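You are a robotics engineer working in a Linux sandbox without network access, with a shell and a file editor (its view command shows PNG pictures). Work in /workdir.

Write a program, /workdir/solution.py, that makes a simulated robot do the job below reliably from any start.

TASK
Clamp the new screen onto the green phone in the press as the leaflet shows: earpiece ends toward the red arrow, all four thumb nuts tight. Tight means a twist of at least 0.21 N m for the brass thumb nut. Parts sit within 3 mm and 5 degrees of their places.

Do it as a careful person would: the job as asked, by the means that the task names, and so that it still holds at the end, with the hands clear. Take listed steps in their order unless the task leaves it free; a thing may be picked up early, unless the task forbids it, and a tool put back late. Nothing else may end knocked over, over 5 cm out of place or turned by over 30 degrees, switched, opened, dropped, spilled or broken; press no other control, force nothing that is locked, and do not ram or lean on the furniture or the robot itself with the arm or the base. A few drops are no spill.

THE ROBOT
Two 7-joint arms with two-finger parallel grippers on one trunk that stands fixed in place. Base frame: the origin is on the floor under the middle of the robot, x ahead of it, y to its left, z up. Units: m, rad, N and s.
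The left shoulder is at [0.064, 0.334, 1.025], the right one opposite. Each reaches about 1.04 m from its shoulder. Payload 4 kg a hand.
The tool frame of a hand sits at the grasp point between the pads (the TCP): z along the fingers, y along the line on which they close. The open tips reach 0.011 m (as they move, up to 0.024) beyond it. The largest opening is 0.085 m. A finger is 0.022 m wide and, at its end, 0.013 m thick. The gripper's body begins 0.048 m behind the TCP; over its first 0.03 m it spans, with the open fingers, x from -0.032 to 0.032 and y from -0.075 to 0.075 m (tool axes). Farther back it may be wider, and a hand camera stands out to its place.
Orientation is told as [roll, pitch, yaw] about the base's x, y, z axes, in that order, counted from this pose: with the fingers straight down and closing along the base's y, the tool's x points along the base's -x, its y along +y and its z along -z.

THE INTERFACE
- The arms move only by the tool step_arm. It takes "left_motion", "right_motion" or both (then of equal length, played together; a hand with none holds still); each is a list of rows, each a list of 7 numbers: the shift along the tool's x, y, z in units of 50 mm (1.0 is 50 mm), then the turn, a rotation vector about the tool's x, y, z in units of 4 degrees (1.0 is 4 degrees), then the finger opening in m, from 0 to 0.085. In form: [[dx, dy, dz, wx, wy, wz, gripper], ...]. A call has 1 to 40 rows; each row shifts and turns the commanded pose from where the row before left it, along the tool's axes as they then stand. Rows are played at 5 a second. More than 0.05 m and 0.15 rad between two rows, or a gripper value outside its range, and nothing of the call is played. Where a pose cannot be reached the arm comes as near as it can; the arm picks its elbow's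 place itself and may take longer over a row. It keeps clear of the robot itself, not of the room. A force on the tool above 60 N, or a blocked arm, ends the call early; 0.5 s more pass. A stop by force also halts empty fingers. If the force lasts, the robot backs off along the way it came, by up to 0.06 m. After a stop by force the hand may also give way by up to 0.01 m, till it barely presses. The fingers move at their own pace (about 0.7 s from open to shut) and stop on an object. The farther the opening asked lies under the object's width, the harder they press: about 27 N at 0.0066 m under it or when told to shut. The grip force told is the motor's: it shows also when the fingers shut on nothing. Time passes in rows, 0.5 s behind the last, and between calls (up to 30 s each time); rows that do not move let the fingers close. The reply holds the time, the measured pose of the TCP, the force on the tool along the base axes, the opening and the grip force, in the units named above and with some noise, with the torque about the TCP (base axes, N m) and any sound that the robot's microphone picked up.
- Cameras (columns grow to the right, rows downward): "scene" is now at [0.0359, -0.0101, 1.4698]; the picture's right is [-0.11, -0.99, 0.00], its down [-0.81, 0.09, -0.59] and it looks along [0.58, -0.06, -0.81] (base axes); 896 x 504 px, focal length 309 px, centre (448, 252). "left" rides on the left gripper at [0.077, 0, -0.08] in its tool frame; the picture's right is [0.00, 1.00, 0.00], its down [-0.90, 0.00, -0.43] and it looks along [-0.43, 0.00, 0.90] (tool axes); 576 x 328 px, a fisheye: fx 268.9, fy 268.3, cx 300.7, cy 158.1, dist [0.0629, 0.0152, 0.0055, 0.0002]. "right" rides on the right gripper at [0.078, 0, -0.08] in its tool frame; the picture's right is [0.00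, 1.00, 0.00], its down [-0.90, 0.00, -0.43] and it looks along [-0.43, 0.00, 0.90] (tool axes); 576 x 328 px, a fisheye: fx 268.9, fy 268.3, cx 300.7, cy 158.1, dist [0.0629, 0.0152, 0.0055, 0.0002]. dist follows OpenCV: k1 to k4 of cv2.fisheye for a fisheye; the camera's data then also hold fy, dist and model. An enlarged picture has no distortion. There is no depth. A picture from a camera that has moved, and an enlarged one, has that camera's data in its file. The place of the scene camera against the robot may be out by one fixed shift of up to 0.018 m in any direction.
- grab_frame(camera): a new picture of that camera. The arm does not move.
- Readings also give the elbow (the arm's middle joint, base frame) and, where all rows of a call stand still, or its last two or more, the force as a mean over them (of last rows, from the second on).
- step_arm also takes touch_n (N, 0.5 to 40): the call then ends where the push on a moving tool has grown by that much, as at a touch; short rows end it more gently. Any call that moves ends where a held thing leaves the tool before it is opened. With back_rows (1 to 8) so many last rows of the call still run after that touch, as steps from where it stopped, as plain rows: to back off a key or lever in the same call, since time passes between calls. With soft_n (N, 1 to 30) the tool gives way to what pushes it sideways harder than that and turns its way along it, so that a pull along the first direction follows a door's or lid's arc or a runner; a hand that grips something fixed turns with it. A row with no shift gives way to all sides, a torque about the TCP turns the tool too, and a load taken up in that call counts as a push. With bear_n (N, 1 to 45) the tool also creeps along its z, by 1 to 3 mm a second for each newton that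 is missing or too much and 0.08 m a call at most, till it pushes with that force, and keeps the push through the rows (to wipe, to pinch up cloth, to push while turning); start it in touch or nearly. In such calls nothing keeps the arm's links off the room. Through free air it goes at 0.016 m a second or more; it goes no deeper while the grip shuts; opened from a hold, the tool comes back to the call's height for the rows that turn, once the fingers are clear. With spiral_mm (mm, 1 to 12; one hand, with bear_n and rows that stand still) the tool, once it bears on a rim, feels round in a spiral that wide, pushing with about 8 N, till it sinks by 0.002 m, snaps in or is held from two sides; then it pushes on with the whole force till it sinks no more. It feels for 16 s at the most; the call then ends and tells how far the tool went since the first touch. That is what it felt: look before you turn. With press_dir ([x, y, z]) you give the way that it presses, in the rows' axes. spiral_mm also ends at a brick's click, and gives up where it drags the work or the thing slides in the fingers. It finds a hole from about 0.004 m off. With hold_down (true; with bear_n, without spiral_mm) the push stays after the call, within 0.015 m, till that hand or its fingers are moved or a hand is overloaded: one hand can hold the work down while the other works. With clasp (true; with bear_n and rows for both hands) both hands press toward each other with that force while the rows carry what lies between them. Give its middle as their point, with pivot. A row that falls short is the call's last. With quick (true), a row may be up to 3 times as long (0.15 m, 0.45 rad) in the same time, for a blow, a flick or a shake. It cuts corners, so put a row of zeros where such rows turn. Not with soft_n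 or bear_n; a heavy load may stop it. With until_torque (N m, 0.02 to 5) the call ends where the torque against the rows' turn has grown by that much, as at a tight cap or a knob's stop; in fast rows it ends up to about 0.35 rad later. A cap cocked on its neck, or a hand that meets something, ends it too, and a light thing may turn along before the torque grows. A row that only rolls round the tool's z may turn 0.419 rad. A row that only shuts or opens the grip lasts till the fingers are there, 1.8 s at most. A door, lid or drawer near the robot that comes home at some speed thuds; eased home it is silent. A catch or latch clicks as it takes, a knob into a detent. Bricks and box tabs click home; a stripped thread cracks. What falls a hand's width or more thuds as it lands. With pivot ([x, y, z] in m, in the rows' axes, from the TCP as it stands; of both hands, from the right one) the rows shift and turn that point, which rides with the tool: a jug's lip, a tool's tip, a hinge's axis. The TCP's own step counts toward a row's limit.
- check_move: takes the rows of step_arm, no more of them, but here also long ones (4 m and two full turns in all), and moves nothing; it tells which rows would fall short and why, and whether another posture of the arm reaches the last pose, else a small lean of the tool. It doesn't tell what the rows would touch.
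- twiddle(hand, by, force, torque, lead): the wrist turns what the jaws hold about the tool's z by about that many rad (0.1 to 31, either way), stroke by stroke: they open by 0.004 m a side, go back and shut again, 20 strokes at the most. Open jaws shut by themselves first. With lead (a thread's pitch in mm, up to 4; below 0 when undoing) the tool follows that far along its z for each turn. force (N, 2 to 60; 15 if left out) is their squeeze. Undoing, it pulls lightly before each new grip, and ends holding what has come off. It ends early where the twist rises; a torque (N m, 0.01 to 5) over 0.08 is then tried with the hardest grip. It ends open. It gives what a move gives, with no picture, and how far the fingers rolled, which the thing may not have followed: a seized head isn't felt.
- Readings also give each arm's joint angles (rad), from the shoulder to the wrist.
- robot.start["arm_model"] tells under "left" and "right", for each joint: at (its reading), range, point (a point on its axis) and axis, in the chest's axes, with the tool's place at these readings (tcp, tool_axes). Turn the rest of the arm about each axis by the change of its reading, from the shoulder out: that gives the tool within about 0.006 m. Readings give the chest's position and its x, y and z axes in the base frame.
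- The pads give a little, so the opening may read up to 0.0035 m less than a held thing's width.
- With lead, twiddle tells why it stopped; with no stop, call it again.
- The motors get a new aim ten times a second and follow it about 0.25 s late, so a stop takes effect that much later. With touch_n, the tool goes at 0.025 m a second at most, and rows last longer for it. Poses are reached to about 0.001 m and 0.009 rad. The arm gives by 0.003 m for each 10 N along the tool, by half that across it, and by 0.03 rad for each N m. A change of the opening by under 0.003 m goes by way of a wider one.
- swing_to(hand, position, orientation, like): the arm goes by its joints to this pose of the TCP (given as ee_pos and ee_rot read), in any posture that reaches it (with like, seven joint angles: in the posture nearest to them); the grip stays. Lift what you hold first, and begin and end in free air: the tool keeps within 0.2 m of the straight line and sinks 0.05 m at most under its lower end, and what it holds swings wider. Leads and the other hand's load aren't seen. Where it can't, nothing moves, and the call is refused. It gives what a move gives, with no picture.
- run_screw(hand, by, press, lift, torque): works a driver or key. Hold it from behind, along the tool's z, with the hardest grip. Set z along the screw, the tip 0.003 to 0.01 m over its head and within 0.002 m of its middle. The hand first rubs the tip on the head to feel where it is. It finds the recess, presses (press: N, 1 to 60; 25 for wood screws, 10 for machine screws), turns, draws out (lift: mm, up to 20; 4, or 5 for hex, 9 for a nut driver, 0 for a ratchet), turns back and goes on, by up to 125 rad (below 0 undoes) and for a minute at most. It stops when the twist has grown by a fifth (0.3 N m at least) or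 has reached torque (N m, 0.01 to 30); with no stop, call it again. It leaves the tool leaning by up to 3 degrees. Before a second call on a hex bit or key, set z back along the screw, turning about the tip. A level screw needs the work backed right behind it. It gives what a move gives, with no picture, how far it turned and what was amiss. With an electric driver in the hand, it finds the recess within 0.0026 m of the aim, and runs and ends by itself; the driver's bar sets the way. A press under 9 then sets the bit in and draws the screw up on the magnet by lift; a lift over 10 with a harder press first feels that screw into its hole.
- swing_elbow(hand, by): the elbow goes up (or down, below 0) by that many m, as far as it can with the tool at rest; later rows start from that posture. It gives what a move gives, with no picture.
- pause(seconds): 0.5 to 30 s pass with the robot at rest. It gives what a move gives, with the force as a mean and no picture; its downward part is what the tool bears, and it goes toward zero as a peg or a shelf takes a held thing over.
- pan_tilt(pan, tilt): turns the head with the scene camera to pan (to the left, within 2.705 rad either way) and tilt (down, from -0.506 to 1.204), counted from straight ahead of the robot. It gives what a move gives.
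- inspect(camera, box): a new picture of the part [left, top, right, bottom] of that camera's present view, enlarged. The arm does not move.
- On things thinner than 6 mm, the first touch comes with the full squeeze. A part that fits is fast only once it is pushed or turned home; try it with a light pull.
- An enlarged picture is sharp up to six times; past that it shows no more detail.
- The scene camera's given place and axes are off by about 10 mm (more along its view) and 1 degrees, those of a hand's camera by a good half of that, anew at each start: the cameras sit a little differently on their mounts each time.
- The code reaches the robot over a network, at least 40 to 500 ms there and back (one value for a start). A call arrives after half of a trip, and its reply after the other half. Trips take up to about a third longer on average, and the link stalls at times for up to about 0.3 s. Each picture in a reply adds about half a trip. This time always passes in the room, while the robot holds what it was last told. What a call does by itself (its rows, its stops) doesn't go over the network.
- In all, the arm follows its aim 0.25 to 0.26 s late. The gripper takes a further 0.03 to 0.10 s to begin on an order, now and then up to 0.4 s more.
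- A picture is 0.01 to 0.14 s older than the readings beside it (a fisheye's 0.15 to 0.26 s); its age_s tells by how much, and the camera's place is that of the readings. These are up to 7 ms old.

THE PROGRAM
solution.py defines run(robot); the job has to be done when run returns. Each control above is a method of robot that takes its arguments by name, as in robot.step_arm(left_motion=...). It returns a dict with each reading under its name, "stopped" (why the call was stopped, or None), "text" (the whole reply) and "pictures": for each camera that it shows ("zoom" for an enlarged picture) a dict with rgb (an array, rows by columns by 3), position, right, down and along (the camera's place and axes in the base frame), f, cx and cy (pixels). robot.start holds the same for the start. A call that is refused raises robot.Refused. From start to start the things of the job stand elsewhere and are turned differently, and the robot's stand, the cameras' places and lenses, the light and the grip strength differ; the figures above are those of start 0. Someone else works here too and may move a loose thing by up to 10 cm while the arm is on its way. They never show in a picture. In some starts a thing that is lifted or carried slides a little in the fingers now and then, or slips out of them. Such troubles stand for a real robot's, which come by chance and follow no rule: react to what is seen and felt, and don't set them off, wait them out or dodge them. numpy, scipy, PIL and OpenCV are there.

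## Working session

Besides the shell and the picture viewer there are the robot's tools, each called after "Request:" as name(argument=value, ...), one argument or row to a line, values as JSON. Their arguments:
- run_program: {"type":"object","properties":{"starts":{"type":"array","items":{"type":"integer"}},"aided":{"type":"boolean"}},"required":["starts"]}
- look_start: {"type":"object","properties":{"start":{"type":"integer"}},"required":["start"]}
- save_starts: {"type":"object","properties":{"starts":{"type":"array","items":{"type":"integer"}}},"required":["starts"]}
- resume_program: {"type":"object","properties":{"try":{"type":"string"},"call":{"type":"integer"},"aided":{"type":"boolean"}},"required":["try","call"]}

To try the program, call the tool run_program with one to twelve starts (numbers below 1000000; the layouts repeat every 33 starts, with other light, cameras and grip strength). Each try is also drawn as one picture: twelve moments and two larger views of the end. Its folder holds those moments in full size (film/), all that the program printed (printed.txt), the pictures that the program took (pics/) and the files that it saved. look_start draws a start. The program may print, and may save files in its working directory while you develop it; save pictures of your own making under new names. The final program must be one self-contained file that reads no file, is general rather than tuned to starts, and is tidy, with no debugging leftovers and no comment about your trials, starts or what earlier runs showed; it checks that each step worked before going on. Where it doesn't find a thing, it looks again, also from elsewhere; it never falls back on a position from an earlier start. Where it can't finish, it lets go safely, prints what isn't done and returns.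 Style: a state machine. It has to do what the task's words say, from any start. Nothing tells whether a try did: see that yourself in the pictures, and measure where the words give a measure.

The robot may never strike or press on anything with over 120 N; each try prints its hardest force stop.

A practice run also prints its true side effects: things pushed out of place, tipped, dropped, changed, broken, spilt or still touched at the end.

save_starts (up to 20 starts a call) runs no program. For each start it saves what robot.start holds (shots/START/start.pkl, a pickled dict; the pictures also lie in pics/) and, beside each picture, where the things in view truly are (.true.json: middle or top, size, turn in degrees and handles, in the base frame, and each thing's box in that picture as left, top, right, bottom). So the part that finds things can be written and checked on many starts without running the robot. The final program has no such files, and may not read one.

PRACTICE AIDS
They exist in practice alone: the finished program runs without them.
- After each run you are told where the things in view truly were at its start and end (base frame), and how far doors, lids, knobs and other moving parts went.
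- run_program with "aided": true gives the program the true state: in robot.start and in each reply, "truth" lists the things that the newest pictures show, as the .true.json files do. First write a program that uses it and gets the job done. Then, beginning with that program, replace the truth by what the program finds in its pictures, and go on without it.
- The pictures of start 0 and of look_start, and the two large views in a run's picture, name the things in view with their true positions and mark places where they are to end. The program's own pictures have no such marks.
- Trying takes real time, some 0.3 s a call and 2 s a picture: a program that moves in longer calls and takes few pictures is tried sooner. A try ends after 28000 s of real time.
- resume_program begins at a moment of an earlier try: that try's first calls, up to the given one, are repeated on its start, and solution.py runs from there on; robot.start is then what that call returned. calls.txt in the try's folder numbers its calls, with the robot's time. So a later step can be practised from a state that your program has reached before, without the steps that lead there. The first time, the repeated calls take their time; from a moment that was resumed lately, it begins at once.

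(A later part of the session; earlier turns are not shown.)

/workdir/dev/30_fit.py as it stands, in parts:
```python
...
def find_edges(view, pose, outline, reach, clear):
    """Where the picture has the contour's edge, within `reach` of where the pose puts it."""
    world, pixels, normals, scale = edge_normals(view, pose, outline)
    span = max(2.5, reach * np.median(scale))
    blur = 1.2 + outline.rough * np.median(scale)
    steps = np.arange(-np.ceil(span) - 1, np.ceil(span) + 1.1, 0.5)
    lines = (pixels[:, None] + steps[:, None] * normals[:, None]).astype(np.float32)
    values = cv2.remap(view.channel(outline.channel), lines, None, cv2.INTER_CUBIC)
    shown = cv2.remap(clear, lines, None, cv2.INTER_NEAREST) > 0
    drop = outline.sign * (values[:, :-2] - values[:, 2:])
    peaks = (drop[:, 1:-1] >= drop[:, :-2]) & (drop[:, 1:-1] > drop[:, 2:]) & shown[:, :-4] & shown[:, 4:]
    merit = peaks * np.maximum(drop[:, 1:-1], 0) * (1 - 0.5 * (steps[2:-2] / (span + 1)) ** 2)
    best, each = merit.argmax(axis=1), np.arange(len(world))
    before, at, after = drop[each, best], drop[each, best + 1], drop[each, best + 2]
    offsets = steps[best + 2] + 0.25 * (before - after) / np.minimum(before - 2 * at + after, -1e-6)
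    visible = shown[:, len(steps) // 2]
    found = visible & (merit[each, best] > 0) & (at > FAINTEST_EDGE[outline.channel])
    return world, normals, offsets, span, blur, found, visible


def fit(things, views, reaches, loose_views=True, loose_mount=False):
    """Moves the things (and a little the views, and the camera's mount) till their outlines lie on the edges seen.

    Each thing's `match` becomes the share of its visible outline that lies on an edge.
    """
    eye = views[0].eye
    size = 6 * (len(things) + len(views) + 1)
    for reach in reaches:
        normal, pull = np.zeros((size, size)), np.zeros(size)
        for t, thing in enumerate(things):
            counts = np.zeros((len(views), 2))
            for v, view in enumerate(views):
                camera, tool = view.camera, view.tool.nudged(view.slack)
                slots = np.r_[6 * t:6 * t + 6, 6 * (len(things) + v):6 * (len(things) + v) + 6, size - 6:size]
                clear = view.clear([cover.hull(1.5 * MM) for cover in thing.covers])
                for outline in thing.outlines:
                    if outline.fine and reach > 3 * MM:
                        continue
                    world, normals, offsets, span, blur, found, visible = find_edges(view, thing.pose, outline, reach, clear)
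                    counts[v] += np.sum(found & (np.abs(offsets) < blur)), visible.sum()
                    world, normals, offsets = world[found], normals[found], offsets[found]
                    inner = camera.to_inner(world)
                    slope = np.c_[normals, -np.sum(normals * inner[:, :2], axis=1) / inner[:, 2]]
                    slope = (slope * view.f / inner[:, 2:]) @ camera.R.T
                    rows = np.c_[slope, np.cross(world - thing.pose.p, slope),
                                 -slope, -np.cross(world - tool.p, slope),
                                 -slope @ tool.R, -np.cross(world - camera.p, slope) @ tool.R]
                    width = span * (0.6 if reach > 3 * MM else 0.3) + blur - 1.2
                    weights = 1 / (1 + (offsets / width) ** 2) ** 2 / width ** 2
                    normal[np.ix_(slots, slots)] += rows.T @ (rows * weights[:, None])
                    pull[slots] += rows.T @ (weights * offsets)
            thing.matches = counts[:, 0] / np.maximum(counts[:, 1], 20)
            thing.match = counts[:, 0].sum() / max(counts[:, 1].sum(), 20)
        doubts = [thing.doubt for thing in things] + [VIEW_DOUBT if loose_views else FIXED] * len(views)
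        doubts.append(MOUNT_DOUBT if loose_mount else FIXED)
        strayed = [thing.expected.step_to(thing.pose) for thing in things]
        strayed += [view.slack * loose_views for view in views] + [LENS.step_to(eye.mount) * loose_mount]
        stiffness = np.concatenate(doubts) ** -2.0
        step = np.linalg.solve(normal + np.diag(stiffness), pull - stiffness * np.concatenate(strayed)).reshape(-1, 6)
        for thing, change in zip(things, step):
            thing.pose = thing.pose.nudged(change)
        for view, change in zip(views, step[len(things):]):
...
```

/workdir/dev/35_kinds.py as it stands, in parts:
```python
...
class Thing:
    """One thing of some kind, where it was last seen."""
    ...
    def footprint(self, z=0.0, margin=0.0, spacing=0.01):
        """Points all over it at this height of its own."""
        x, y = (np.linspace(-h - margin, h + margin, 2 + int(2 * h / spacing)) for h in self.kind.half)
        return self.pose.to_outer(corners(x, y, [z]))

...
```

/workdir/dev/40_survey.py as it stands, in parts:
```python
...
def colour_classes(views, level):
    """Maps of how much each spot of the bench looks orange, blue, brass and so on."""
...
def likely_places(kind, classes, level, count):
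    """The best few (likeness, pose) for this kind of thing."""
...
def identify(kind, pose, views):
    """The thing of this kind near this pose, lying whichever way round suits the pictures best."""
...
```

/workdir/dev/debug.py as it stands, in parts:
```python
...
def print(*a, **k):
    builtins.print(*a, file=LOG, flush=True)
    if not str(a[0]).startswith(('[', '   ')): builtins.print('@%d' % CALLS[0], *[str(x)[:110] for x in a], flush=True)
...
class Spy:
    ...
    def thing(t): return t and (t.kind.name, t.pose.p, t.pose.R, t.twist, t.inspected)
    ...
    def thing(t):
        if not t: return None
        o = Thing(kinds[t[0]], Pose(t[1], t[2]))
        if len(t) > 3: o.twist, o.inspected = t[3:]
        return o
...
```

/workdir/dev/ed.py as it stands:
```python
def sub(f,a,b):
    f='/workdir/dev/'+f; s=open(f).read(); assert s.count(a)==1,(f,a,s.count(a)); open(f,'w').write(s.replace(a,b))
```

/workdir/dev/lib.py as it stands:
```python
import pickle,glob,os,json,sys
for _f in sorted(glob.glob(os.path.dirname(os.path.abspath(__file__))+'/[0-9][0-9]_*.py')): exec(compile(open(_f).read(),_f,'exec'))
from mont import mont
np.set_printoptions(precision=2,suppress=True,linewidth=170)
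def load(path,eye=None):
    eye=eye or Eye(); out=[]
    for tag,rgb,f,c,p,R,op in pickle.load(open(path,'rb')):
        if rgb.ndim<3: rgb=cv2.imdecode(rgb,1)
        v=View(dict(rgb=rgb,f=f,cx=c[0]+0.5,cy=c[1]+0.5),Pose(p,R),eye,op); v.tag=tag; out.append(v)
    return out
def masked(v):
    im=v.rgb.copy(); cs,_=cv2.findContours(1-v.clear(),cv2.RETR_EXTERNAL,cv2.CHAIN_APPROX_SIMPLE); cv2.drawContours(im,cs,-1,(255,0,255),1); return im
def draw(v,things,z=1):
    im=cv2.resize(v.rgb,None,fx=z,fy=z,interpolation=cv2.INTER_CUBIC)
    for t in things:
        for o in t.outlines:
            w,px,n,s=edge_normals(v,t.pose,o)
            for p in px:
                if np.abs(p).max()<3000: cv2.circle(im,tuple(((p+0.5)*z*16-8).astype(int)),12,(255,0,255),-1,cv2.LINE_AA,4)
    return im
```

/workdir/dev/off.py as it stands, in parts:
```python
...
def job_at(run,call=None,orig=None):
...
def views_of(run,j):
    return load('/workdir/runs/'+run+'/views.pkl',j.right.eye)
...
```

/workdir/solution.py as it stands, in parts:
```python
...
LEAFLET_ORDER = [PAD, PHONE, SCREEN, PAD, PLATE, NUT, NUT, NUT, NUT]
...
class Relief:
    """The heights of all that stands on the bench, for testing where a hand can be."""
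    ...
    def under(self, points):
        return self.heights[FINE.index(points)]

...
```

View /tmp/v.png

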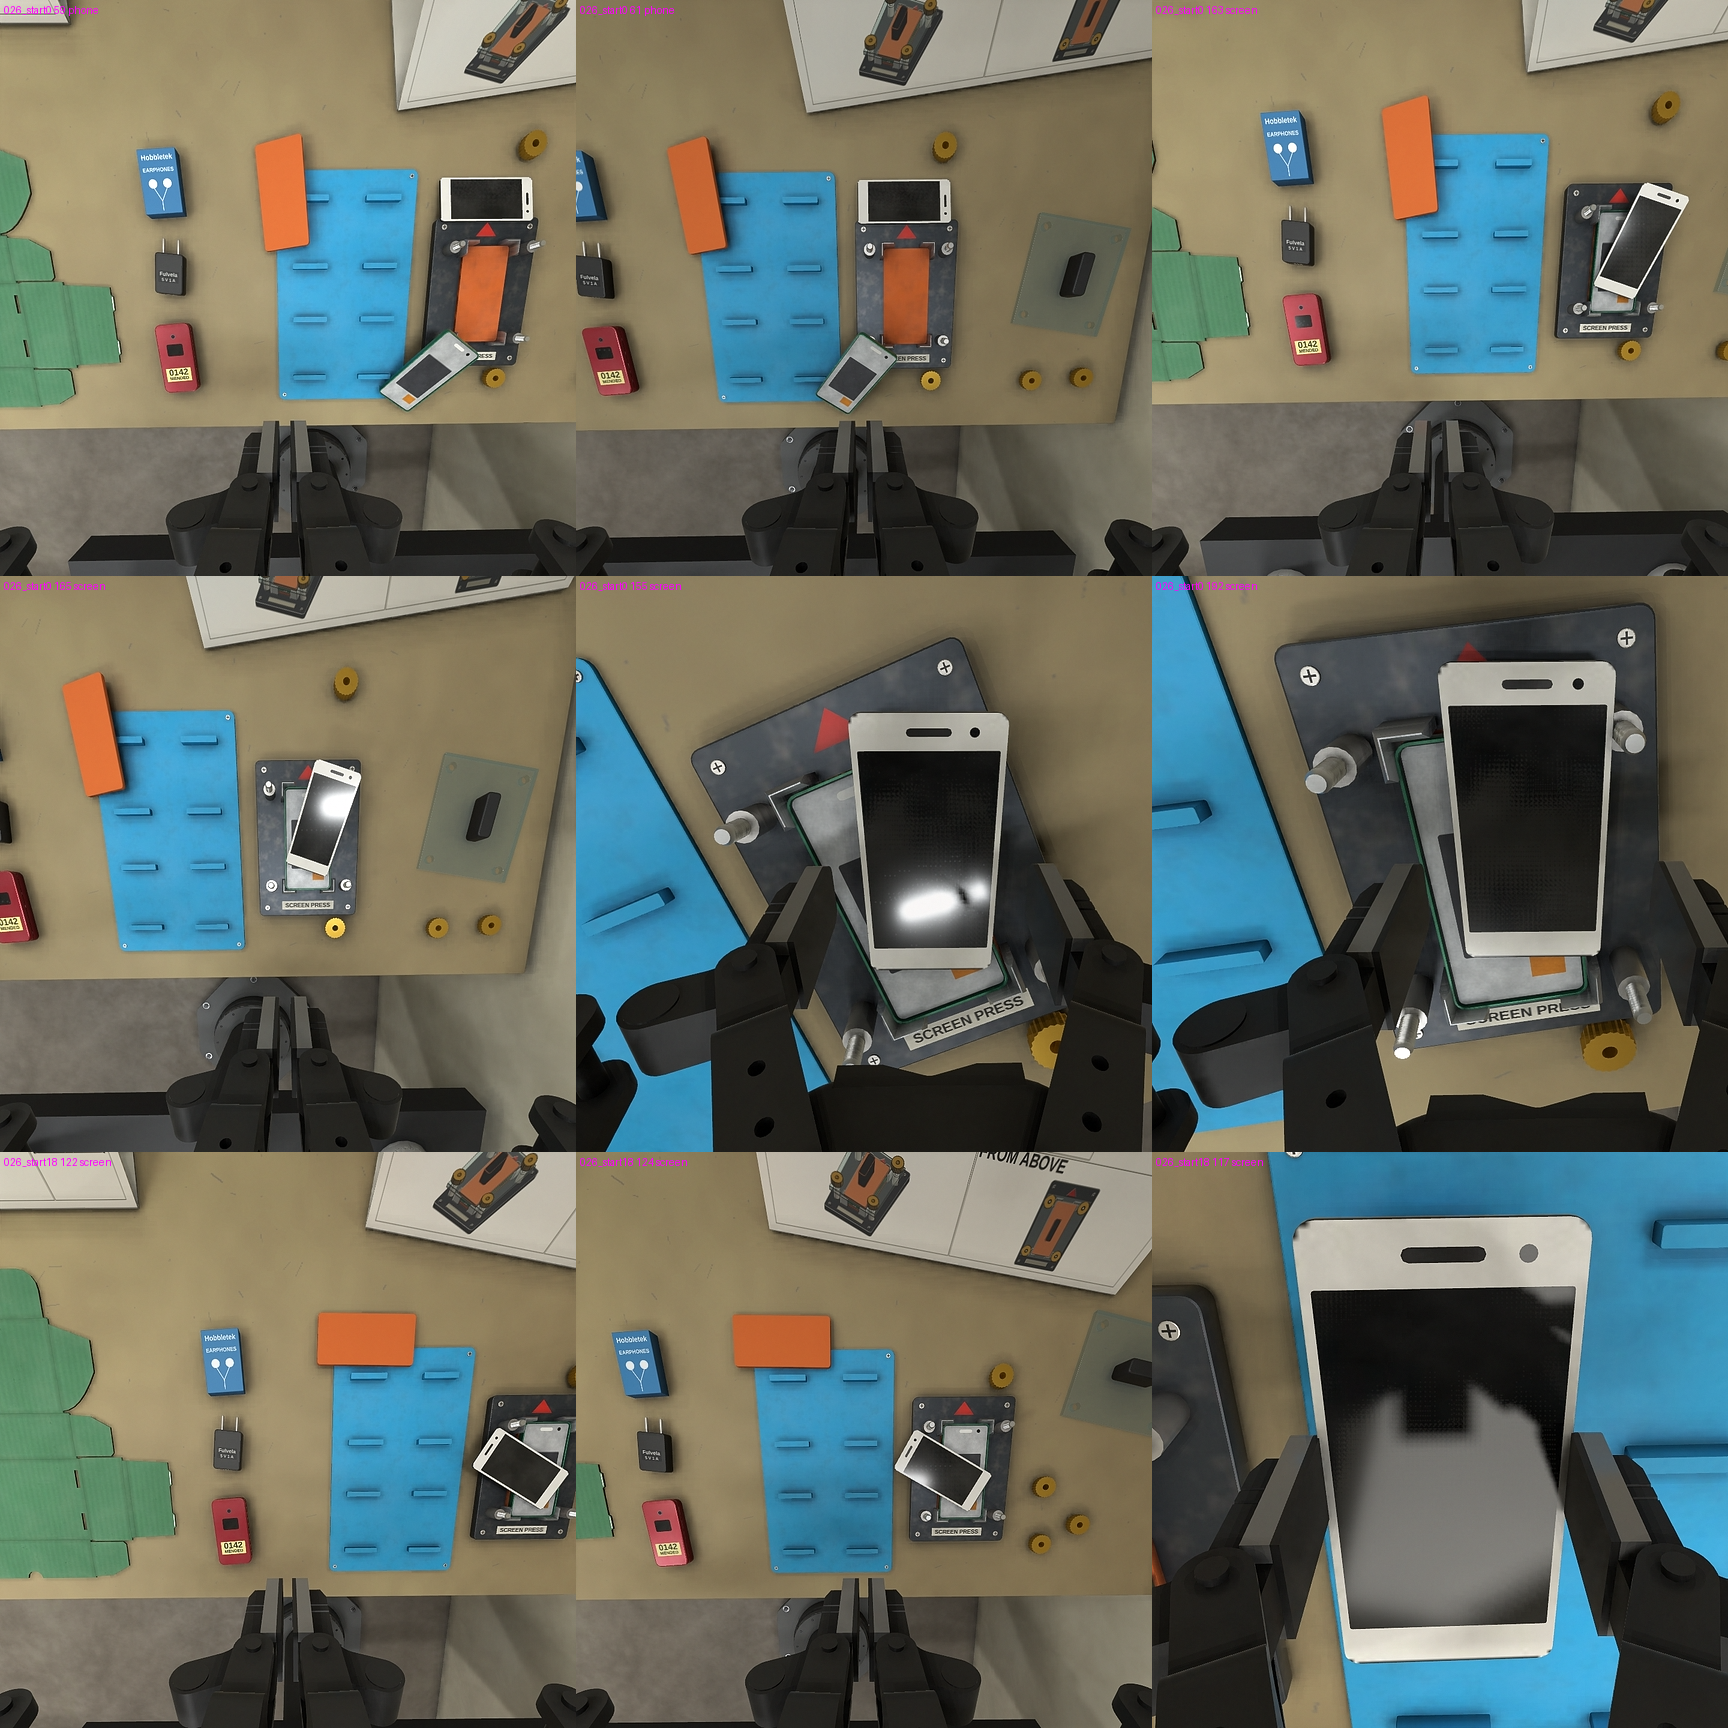

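```bash
cd /workdir/dev; ./L 026_start11 60 260 190 | grep -v sight_load | head -50; ./L 026_start18 85 130 190; python3 - <<'E'
import json,glob
f=sorted(glob.glob('/workdir/shots/0/pics/*scene*.true.json'))[0]
d=json.load(open(f)); d=d['things'] if isinstance(d,dict) else d
for t in d: print({k:v for k,v in t.items() if k in('name','size')})
E
```

```text
[64] check off [-0.23 0.29 -0.18 0.03 -0.01 0.15] m1.00 [530.31 -164.82 761.16] tilt 0.0 | true [530. -164. 761.] tilt 0 yaw -90.0
[64 189s] choose screen push r c0.0 y0 p0 r-18.9 x-73,1 z2.2 o4 goal [645.01 -57.85 749.12]
[67 216s] approach m0.70 [565.16 -59.17 750.63] tilt 19.2 | true [564. -59. 750.] tilt 19 yaw -90.0 push r c0.0 y0 p-0 r-19.2 x-73,0 z1.9 o4 goal [645.15 -58.12 749.12]
[72 231s] slide 
[73] check off [88.43 95.12 -14.51 18.82 -0.75 -5.48] m0.85 [618.69 -70.21 750.84] tilt 18.8 | true [592. -68. 749.] tilt 16 yaw -95.0
[73 231s] choose screen push r c0.0 y0 p-0 r-18.8 x-73,1 z2.5 o4 goal [673.51 -74.77 748.6]
[76 244s] approach m0.54 [599.71 -68.89 752.88] tilt 19.6 | true [592. -68. 749.] tilt 16 yaw -95.0 push r c0.0 y0 p-0 r-18.8 x-73,1 z2.5 o4 goal [673.51 -74.77 748.6]
approach: the screen is not where it should be
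[83 262s] survey ['screen', 'pad', 'plate', 'nut', 'nut', 'nut', 'nut']
[83 262s] choose screen push r c0.0 y0 p-0 r-15.2 x-73,1 z3.6 o4 goal [646.38 -73.45 747.41]
[86 287s] approach m0.70 [591.84 -67.6 749.27] tilt 15.8 | true [592. -68. 749.] tilt 16 yaw -95.0 push r c0.0 y-0 p-0 r-15.8 x-73,1 z3.1 o4 goal [646.63 -72.34 747.73]
[91 302s] slide 
[92] check off [99.29 94.03 -14.34 15.49 -2.68 -4.19] m0.96 [629.51 -71.21 751.03] tilt 15.7 | true [630. -72. 747.] tilt 13 yaw -95.0
[92 302s] choose screen carry r c0.6 y180 p-6 r0.0 x16,0 z0.6 o63 goal [530.31 -164.82 763.84]
[95 314s] approach m1.00 [630.8 -72.8 747.73] tilt 13.3 | true [630. -72. 747.] tilt 13 yaw -95.0 NONE
[95 314s] choose screen push r c0.0 y90 p13 r-0.1 x-77,-1 z-2.9 o4 goal [685.63 -77.21 746.17]
[99 341s] approach m0.95 [630.54 -71.87 748.21] tilt 13.1 | true [630. -72. 747.] tilt 13 yaw -95.0 push r c0.0 y-0 p-0 r-13.1 x-73,1 z4.5 o4 goal [685.36 -76.29 746.65]
[104 354s] slide 
[105] check off [129.25 90.48 -16.23 14.45 -1.84 -4.95] m0.86 [659.49 -74.74 749.16] tilt 14.6 | true [630. -72. 747.] tilt 13 yaw -95.0
[105 354s] choose screen carry r c1.9 y180 p-6 r3.0 x16,-0 z-0.5 o63 goal [530.31 -164.82 763.84]
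[108 367s] approach m0.48 [646.75 -73.92 747.6] tilt 15.0 | true [630. -72. 747.] tilt 13 yaw -95.0 carry r c1.9 y180 p-6 r3.0 x16,-0 z-0.5 o63 goal [530.31 -164.82 763.84]
approach: the screen is not where it should be
[115 378s] survey ['screen', 'pad', 'plate', 'nut', 'nut', 'nut', 'nut']
[115 378s] choose screen push r c0.0 y90 p13 r-0.6 x-77,-9 z-2.2 o4 goal [660.96 -75.22 746.59]
[118 395s] approach m0.93 [630.27 -72.18 748.19] tilt 13.1 | true [630. -72. 747.] tilt 13 yaw -95.0 push r c0.0 y90 p13 r-0.0 x-77,-9 z-1.4 o4 goal [660.18 -74.47 746.63]
[123 409s] slide 
[124] check off [128.29 90.28 -18.59 13.09 -0.43 -5.31] m0.97 [658.57 -74.9 746.81] tilt 13.1 | true [659. -75. 747.] tilt 13 yaw -95.0
[124 409s] choose screen carry r c5.7 y180 p0 r10.0 x8,-1 z-5.0 o63 goal [461.4 -31.14 750.99]
[127 418s] approach m1.00 [660.37 -75.12 747.76] tilt 13.1 | true [659. -75. 747.] tilt 13 yaw -95.0 carry r c2.1 y180 p0 r10.0 x8,-1 z-5.1 o63 goal [461.4 -31.14 750.99]
[132 429s] take width 55.4 force 15
[141] check off [-68.29 134.11 -13.18 0.16 -0.04 -0.25] m1.00 [462.01 -30.71 752.26] tilt 0.2 | true [461. -31. 752.] tilt 0 yaw -90.0
[141 443s] choose screen carry r c0.0 y180 p0 r0.0 x0,0 z-0.5 o63 goal [530.31 -164.82 763.84]
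[144 447s] approach m1.00 [461.66 -31.35 752.67] tilt 0.1 | true [461. -31. 752.] tilt 0 yaw -90.0 carry r c0.0 y180 p0 r0.0 x0,0 z-0.5 o63 goal [530.31 -164.82 763.84]
[149 457s] take width 55.5 force 19
[158] check off [0.21 0.34 -0.18 0.01 0.04 -0.] m1.00 [530.52 -164.47 765.25] tilt 0.0 | true [530. -164. 765.] tilt 0 yaw -90.0
[158 470s] choose pad carry r c2.4 y-0 p-6 r3.0 x-8,0 z0.2 o66 goal [530.54 -165.11 767.04]
[161 476s] approach m1.00 [640.2 31.95 751.81] tilt 12.4 | true [640. 32. 752.] tilt 13 yaw -117.0 carry r c3.0 y0 p6 r3.0 x0,0 z0.5 o66 goal [530.54 -165.11 767.04]
[166 487s] take width 59.3 force 16
[175] check off [-0.26 0.57 -0.09 -0.04 -0.27 0.05] m1.00 [530.27 -164.53 769.45] tilt 0.3 | true [530. -164. 769.] tilt 0 yaw -90.0
[175 500s] choose plate carry r c0.1 y180 p0 r0.0 x0,0 z11.2 o30 goal [530.54 -165.11 772.04]
[178 509s] approach m0.97 [485.16 -335.25 757.18] tilt 0.2 | true [484. -335. 757.] tilt 0 yaw -1.0 carry r c0.1 y180 p0 r0.0 x0,0 z11.2 o30 goal [530.54 -165.11 772.04]
[183 519s] take width 18.0 force 18
[192] check off [0.25 -0.22 0.08 -0.11 0.06 -0.37] m0.87 [530.81 -165.3 789.12] tilt 0.1 | true [530. -165. 789.] tilt 0 yaw -90.0
Not done: a nut is not in place, a nut is not in place, a nut is not in place, a nut is not in place
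[87] check off [-0.45 -0.42 -0.06 0.01 0.09 -0.05] m1.00 [629.25 -265.5 761.19] tilt 0.1 | true [629. -265. 761.] tilt 0 yaw -90.0
[87 263s] choose screen carry r c5.4 y-0 p0 r-13.0 x16,-2 z-6.8 o63 goal [560.64 -131.09 750.63]
[90 273s] approach m1.00 [747.43 -198.59 751.19] tilt 13.9 | true [748. -199. 751.] tilt 14 yaw 2.0 carry r c1.8 y-0 p0 r-13.0 x16,-2 z-6.8 o63 goal [560.64 -131.09 750.63]
[95 285s] sight_load m0.98/0.87 off [186.56 -68.01 59.03 0.99 3.94 -88.87] slip [-0.08 0.81 2.21 -1.45 -0.25 -0.05]
[95 285s] take width 53.1 force 36
[97 291s] sight_load m0.98/0.87 off [0.26 0.05 57.61 -2.49 -0.22 0.19] slip [0.14 1.19 1.08 -3.97 -0.56 -0.15]
[99 295s] sight_load m0.98/0.87 off [-0.8 0.25 2.89 -0.14 -0.27 0.2] slip [0.11 1.21 1.02 -3.95 -0.47 -0.12]
[100 298s] sight_load m0.98/0.87 off [-0.8 0.25 2.89 -0.14 -0.27 0.2] slip [0.11 1.21 1.02 -3.95 -0.47 -0.12]
lower: the screen has left the fingers
[109 314s] survey ['screen', 'pad', 'plate', 'nut', 'nut', 'nut', 'nut']
[109 314s] choose screen carry r c0.2 y180 p0 r0.0 x0,0 z-0.5 o63 goal [629.24 -265.5 763.75]
[112 333s] approach m1.00 [560.14 -125. 752.39] tilt 0.2 | true [561. -124. 752.] tilt 0 yaw 89.0 carry r c0.2 y180 p0 r0.0 x0,0 z-0.5 o63 goal [629.24 -265.5 763.75]
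[117 344s] sight_load m0.97/0.87 off [-68.26 139.59 45.28 -0.33 1.66 179.39] slip [0.94 0.11 0.32 -1.22 -0.19 0.05]
[117 344s] take width 55.5 force 38
 STOP swing_to stopped (right hand): the held thing left the tool; the commanded pose is now the measured one
carry: stopped (right hand): the held thing left the tool; the commanded pose is now the measured one
[126 367s] survey ['pad', 'plate', 'nut', 'nut', 'nut', 'nut']
[126 367s] choose screen carry r c0.2 y180 p0 r0.0 x0,0 z-0.5 o63 goal [629.24 -265.5 763.75]
choose: the screen is not in sight
{'name': 'orange rubber pad', 'size': [0.059, 0.121, 0.005]}
{'name': 'screenless green phone', 'size': [0.059, 0.121, 0.009]}
{'name': 'white-edged new screen', 'size': [0.056, 0.118, 0.003]}
{'name': 'orange rubber pad', 'size': [0.059, 0.121, 0.005]}
{'name': 'clear press plate', 'size': [0.122, 0.14, 0.034]}
{'name': 'brass thumb nut', 'size': [0.028, 0.028, 0.015]}
{'name': 'brass thumb nut', 'size': [0.028, 0.028, 0.015]}
{'name': 'brass thumb nut', 'size': [0.028, 0.028, 0.015]}
{'name': 'brass thumb nut', 'size': [0.028, 0.028, 0.015]}
{'name': 'flip phone', 'size': [0.047, 0.094, 0.017]}
{'name': 'travel charger', 'size': [0.036, 0.068, 0.017]}
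```

```bash
cd /workdir/dev; cat t_survey.py; ls ../runs | tr '\n' ' '; ls ../runs/026_start0; head -c 1500 ../runs/026_start0/calls.txt
```

```text
from lib import *
import time
CAL8=pickle.load(open('dev/cal8.pkl','rb'))
def truth(k,name):
    out=[]
    for f in glob.glob(f'shots/{k}/pics/000_*.true.json'):
        for t in json.load(open(f))['things']:
            if name in t['name'] and t['centre'] not in [o['centre'] for o in out]: out.append(t)
    return out
NAMES={PAD:'pad',PHONE:'green phone',SCREEN:'new screen',PLATE:'plate',NUT:'nut'}
def bench8(k):
    V=load(f'runs/008_start{k}/views.pkl'); c=CAL8[k]; V[0].eye.mount=Pose(c[2],c[3]); V[0].eye.gain=c[5]
    for v,s in zip(V,c[4]): v.slack=s
    B=Bench(Thing(PRESS,Pose(c[0],c[1]))); O=[v for v in V if v.tag=='over']; B.survey(O); return B,O
def report(k,B):
    s=''
    for t in B.loose:
        kind=t.kind; c=t.pose.to_outer([0,0,kind.height/2]); tr=min(truth(k,NAMES[kind]),key=lambda u:np.linalg.norm(c-u['centre']))
        d=(c-tr['centre'])*1e3
        s+=' %s[%.2f e%.1f z%.1f t%.0f/%d%s]'%(kind.name,t.match,np.hypot(*d[:2]),d[2],t.pose.tilt,tr['tilt'],' y%.0f'%(((t.pose.yaw-tr['yaw']-90+kind.alike/2)%kind.alike)-kind.alike/2) if kind.alike else '')
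    return s
def show(B):
    h=Relief(B).heights-B.level
    return cv2.resize(cv2.applyColorMap((np.clip(h+0.004,0,0.05)*5100).astype(np.uint8),cv2.COLORMAP_TURBO)[::-1,::-1,::-1],None,fx=0.45,fy=0.45,interpolation=cv2.INTER_AREA)
if __name__=='__main__':
    ims=[]
    for k in CAL8:
        t0=time.time(); B,O=bench8(k)
        print(k,round(time.time()-t0,1),'wall %.3f'%(B.wall-B.press.pose.p[1]),'rack',(B.rack.pose.p-B.press.pose.p)*1e3,report(k,B)); ims.append(show(B))
    mont(ims,'pics/m2.png',3)
002_start1 003_start0 004_start0 005_start0 006_start0 007_start1 007_start10 007_start11 007_start2 007_start3 007_start4 007_start5 007_start6 007_start7 007_start8 007_start9 008_start12 008_start13 008_start14 008_start17 008_start18 008_start8 009_start14 010_start14 011_start14 012_start14 013_start14 014_start14 015_start14 016_start14 017_start14 018_start14 019_start14 020_start2 020_start4 021_start0 021_start13 021_start18 021_start2 022_start0 022_start1 022_start10 022_start11 022_start18 022_start3 022_start5 022_start6 022_start7 022_start8 023_start6 024_start6 025_start11 026_start0 026_start11 026_start15 026_start16 026_start18 026_start6 026_start8 026_start9 calls.txt
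film
film.png
log.txt
noway141.pkl
noway55.pkl
pics
printed.txt
snaps.pkl
solution.py
start.pkl
views.pkl
1 7.1 s swing_to
2 8.5 s step_arm
3 15.0 s swing_to
4 15.1 s inspect
5 19.1 s step_arm
6 22.0 s swing_to
7 22.1 s inspect
8 24.6 s swing_to
9 24.7 s inspect
10 27.0 s swing_to
11 27.1 s inspect
12 35.7 s swing_to
13 35.8 s inspect
14 41.3 s swing_to
15 41.4 s inspect
16 50.3 s swing_to
17 50.4 s inspect
18 54.4 s swing_to
19 54.5 s inspect
20 72.8 s swing_to
21 75.5 s step_arm
22 77.5 s step_arm
23 78.6 s step_arm
24 80.5 s step_arm
25 81.6 s step_arm
26 83.4 s step_arm
27 86.6 s step_arm
28 100.7 s step_arm
29 102.9 s swing_to
30 103.0 s inspect
31 104.7 s step_arm
32 108.0 s step_arm
33 109.5 s step_arm
34 112.7 s step_arm
35 112.8 s inspect
36 115.1 s swing_to
37 115.4 s inspect
38 118.5 s step_arm
39 118.6 s inspect
40 119.9 s step_arm
41 120.0 s inspect
42 122.4 s step_arm
43 122.5 s inspect
44 123.7 s step_arm
45 126.7 s step_arm
46 126.8 s inspect
47 130.1 s step_arm
48 133.8 s swing_to
49 133.9 s inspect
50 135.9 s step_arm
51 139.3 s step_arm
52 140.3 s step_arm
53 144.0 s step_arm
54 144.1 s inspect
55 146.2 s swing_to
56 147.3 s step_arm
57 148.7 s step_arm
58 152.2 s swing_to
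59 152.3 s inspect
60 154.8 s swing_to
61 154.9 s inspect
62 157.5 s swing_to
63 157.7 s inspect
64 168.1 s step_arm
65 172.2 s swing_to
66 172.3 s inspect
67 175.3 s swing_to
68 175.4 s inspect
69 177.6 s swing_to
70 177.7 s inspect
71 187.9 s step_arm
72 190.8 s swing_to
73 191.0 s inspect
74 193.4 s swing_to
75 193.5 s inspect
76 196.3 s swing_to
77 196.5 s inspect
78 208.7 s step_arm
79 2
```

```bash
cd /workdir/dev; cp -r /workdir/dev /workdir/dev_026 2>/dev/null; python3 - <<'E'
from ed import sub
# direction-balanced match
sub('30_fit.py','''    return world, normals, offsets, span, blur, found, visible
''','''    return world, normals, offsets, span, blur, found, visible
''')
sub('30_fit.py','''    Each thing's `match` becomes the share of its visible outline that lies on an edge.
''','''    Each thing's `match` becomes the share of its visible outline that lies on an edge; sides and ends count alike.
''')
sub('30_fit.py','''            counts = np.zeros((len(views), 2))
''','''            on_edge, in_sight = np.zeros((2, len(views), 2))
''')
sub('30_fit.py','''                    counts[v] += np.sum(found & (np.abs(offsets) < blur)), visible.sum()
''','''                    on_edge[v] += (found & (np.abs(offsets) < blur)) @ outline.outward[:, :2] ** 2
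                    in_sight[v] += visible @ outline.outward[:, :2] ** 2
''')
sub('30_fit.py','''            thing.matches = counts[:, 0] / np.maximum(counts[:, 1], 20)
            thing.match = counts[:, 0].sum() / max(counts[:, 1].sum(), 20)
''','''            thing.matches = np.mean(on_edge / np.maximum(in_sight, 8), axis=1)
            thing.match = np.mean(on_edge.sum(axis=0) / np.maximum(in_sight.sum(axis=0), 8))
''')
E
cat > t_scores.py <<'E'
from off import *
import time
def surveys(run):
    snaps=pickle.load(open('/workdir/runs/'+run+'/snaps.pkl','rb'))
    log=open('/workdir/runs/'+run+'/log.txt').read()
    calls=[int(m) for m in re.findall(r'^\[(\d+) \d+s\] survey',log,re.M)]
    for c in [11]+calls:
        if c!=11 and c not in snaps: continue
        j=job_at(run,c if c in snaps else None); V=views_of(run,j)
        V=[v for v in V if int(v.tag.split()[0])<=c and abs(v.f-306)<3][-3:]
        if len(V)==3: yield c,j,V
if __name__=='__main__':
  for run in sys.argv[1:]:
    for c,j,V in surveys(run):
        b=j.bench; t0=time.time(); b.loose=[]
        cl=colour_classes(V,b.level); s=''; t1=time.time()
        for kind in dict.fromkeys(LEAFLET_ORDER[len(b.stack):]):
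            relief=Relief(b); s+=' '+kind.name[:3]
            for l,pose in likely_places(kind,cl,b.level,LEAFLET_ORDER.count(kind)+1):
                pose.p[2] = np.median(relief.under(Thing(kind, pose).footprint())) + 0.02 * kind.lean
                t=identify(kind,pose,V); s+=' %d/%d'%(l*100,t.match*100)
        print(run,c,s,'%.1f %.1f'%(t1-t0,time.time()-t1),flush=True)
E
python3 t_scores.py 026_start0 026_start18 026_start6 026_start8 026_start9 026_start15 026_start16 026_start11 2>&1 | cut -c1-200
```

```text
026_start0 11  pad 97/99 96/100 57/31 pho 91/99 56/22 scr 95/95 86/45 pla 96/92 68/19 nut 109/87 109/95 109/89 109/95 29/34 0.8 8.9
026_start0 63  pho 62/44 50/49 scr 95/100 65/30 pad 97/100 94/93 58/32 pla 94/89 57/16 nut 109/88 109/93 109/92 109/91 34/30 0.7 8.1
026_start0 70  pho 61/45 47/48 scr 90/100 66/34 pad 95/99 94/96 57/46 pla 91/19 62/13 nut 110/88 109/95 109/89 109/86 31/28 0.5 8.4
026_start0 77  pho 62/58 53/49 scr 98/100 66/33 pad 96/100 93/89 58/31 pla 97/98 58/8 nut 109/94 109/98 109/92 109/88 34/27 0.6 7.4
026_start0 84  pho 71/88 51/48 scr 96/100 76/28 pad 96/100 96/88 57/31 pla 100/22 62/15 nut 110/89 110/87 110/93 108/88 32/19 0.5 7.5
026_start0 123  scr 90/90 77/44 pad 97/100 57/31 57/50 pla 96/94 59/21 nut 110/90 110/97 109/90 109/92 42/24 0.5 5.2
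026_start0 152  scr 68/28 57/99 pad 96/99 56/40 55/32 pla 94/94 51/14 nut 110/85 109/87 109/89 109/91 27/30 0.8 5.8
026_start0 167  scr 66/27 59/37 pad 96/99 57/31 57/40 pla 97/98 49/15 nut 110/90 110/88 109/89 109/95 25/15 0.6 4.9
026_start0 174  scr 74/96 64/33 pad 96/97 57/43 57/31 pla 97/14 54/0 nut 110/91 110/89 110/93 108/90 24/30 0.5 4.5
026_start0 189  scr 72/94 55/28 pad 97/95 58/31 57/46 pla 96/96 52/0 nut 110/90 110/94 109/88 109/94 38/33 0.5 5.2
026_start0 204  scr 74/98 60/26 pad 95/99 56/45 56/32 pla 89/20 55/12 nut 110/86 109/88 109/90 109/89 45/38 0.6 5.6
026_start0 219  scr 74/99 56/0 pad 96/100 58/31 57/42 pla 98/99 50/16 nut 110/94 109/92 109/88 109/95 42/30 0.5 5.0
026_start0 234  scr 73/63 52/25 pad 96/93 57/31 56/41 pla 99/22 56/0 nut 110/90 109/88 109/95 108/85 45/40 0.8 5.6
026_start0 241  scr 76/96 52/29 pad 97/100 57/48 57/31 pla 96/89 53/0 nut 110/90 109/96 109/97 109/90 42/37 0.7 5.7
026_start0 256  scr 75/98 57/30 pad 95/99 57/44 55/31 pla 92/96 52/13 nut 110/90 109/86 109/86 109/95 46/39 0.5 4.9
026_start0 271  scr 78/99 57/26 pad 96/92 57/40 56/30 pla 97/95 48/0 nut 109/94 109/93 109/88 109/98 42/25 0.5 5.7
026_start18 11  pad 99/100 99/100 58/33 pho 99/100 49/19 scr 97/45 93/100 pla 92/90 75/25 nut 109/89 109/92 109/83 109/93 28/13 0.6 9.1
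026_start18 43  pad 99/100 99/100 58/32 pho 100/98 49/49 scr 97/43 94/100 pla 92/100 70/21 nut 110/96 109/93 109/95 109/91 27/36 0.9 8.6
026_start18 109  scr 104/99 85/44 pad 99/100 58/29 57/39 pla 94/93 61/23 nut 110/91 109/92 109/86 109/91 43/23 0.8 5.7
026_start18 126  scr 76/36 60/23 pad 99/98 57/34 57/31 pla 92/99 51/15 nut 110/84 109/94 109/98 109/89 21/31 0.6 6.0
026_start18 133  scr 77/37 59/40 pad 99/100 58/33 57/32 pla 95/95 51/23 nut 110/94 109/88 109/95 109/92 24/28 0.8 5.9
026_start18 140  scr 82/34 65/0 pad 99/100 58/32 57/36 pla 97/98 56/18 nut 110/96 110/99 109/91 109/90 23/10 0.5 4.7
026_start18 147  scr 77/38 64/27 pad 99/100 57/31 57/28 pla 97/97 53/20 nut 109/95 109/88 109/94 109/93 24/14 0.6 4.7
026_start18 154  scr 77/34 61/24 pad 99/100 57/33 57/33 pla 92/99 55/10 nut 109/95 109/91 109/85 109/89 21/21 0.6 5.3
026_start18 161  scr 78/37 60/19 pad 99/100 58/27 57/38 pla 92/90 55/20 nut 109/88 109/93 109/95 109/90 25/17 0.7 6.3
026_start18 168  scr 82/34 65/0 pad 99/95 57/34 57/29 pla 92/95 59/31 nut 110/98 110/99 110/86 109/92 24/30 0.8 5.2
026_start18 175  scr 77/38 65/21 pad 99/100 57/31 57/28 pla 96/96 52/17 nut 110/91 109/92 109/93 109/86 27/17 0.6 5.9
026_start18 182  scr 77/34 60/22 pad 99/99 57/35 57/34 pla 91/99 54/15 nut 110/99 109/83 109/90 109/93 23/0 0.6 4.9
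026_start18 189  scr 79/36 61/36 pad 99/81 58/22 57/16 pla 92/90 56/21 nut 110/93 110/86 109/92 109/92 27/28 0.6 4.8
026_start6 11  pad 99/100 97/100 58/32 pho 101/96 52/48 scr 100/100 98/42 pla 96/97 73/9 nut 110/100 110/93 109/88 109/89 28/30 0.5 7.1
026_start6 80  scr 102/100 84/43 pad 99/100 58/32 56/33 pla 96/97 59/23 nut 110/94 109/87 109/98 109/94 42/16 0.6 5.2
026_start8 11  pad 96/100 96/100 57/32 pho 92/100 50/50 scr 86/100 85/43 pla 88/93 68/19 nut 110/100 109/97 109/98 109/92 48/28 0.5 7.5
026_start9 11  pad 76/100 74/100 43/38 pho 85/100 49/46 scr 99/100 89/44 pla 86/70 69/12 nut 109/97 109/78 109/91 107/78 44/37 0.7 7.9
026_start15 11  pad 98/100 97/100 58/31 pho 91/100 47/13 scr 89/43 87/100 pla 90/89 66/23 nut 110/90 110/98 109/79 109/86 33/29 0.5 7.5
026_start16 11  pad 98/100 98/100 57/38 pho 91/100 55/30 scr 87/45 84/98 pla 92/90 68/13 nut 110/87 109/99 109/90 109/92 33/24 0.5 7.5
026_start11 11  pad 98/100 97/99 56/35 pho 99/100 49/51 scr 98/99 90/43 pla 104/95 56/20 nut 110/93 109/95 109/92 109/89 23/6 0.4 7.7
026_start11 83  scr 96/92 75/24 pad 97/93 57/46 55/28 pla 104/96 55/27 nut 109/92 109/87 109/85 109/88 34/20 0.4 5.2
026_start11 115  scr 101/93 82/30 pad 96/98 55/44 54/31 pla 100/92 65/27 nut 109/86 109/88 108/83 107/84 35/13 0.5 5.9
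```

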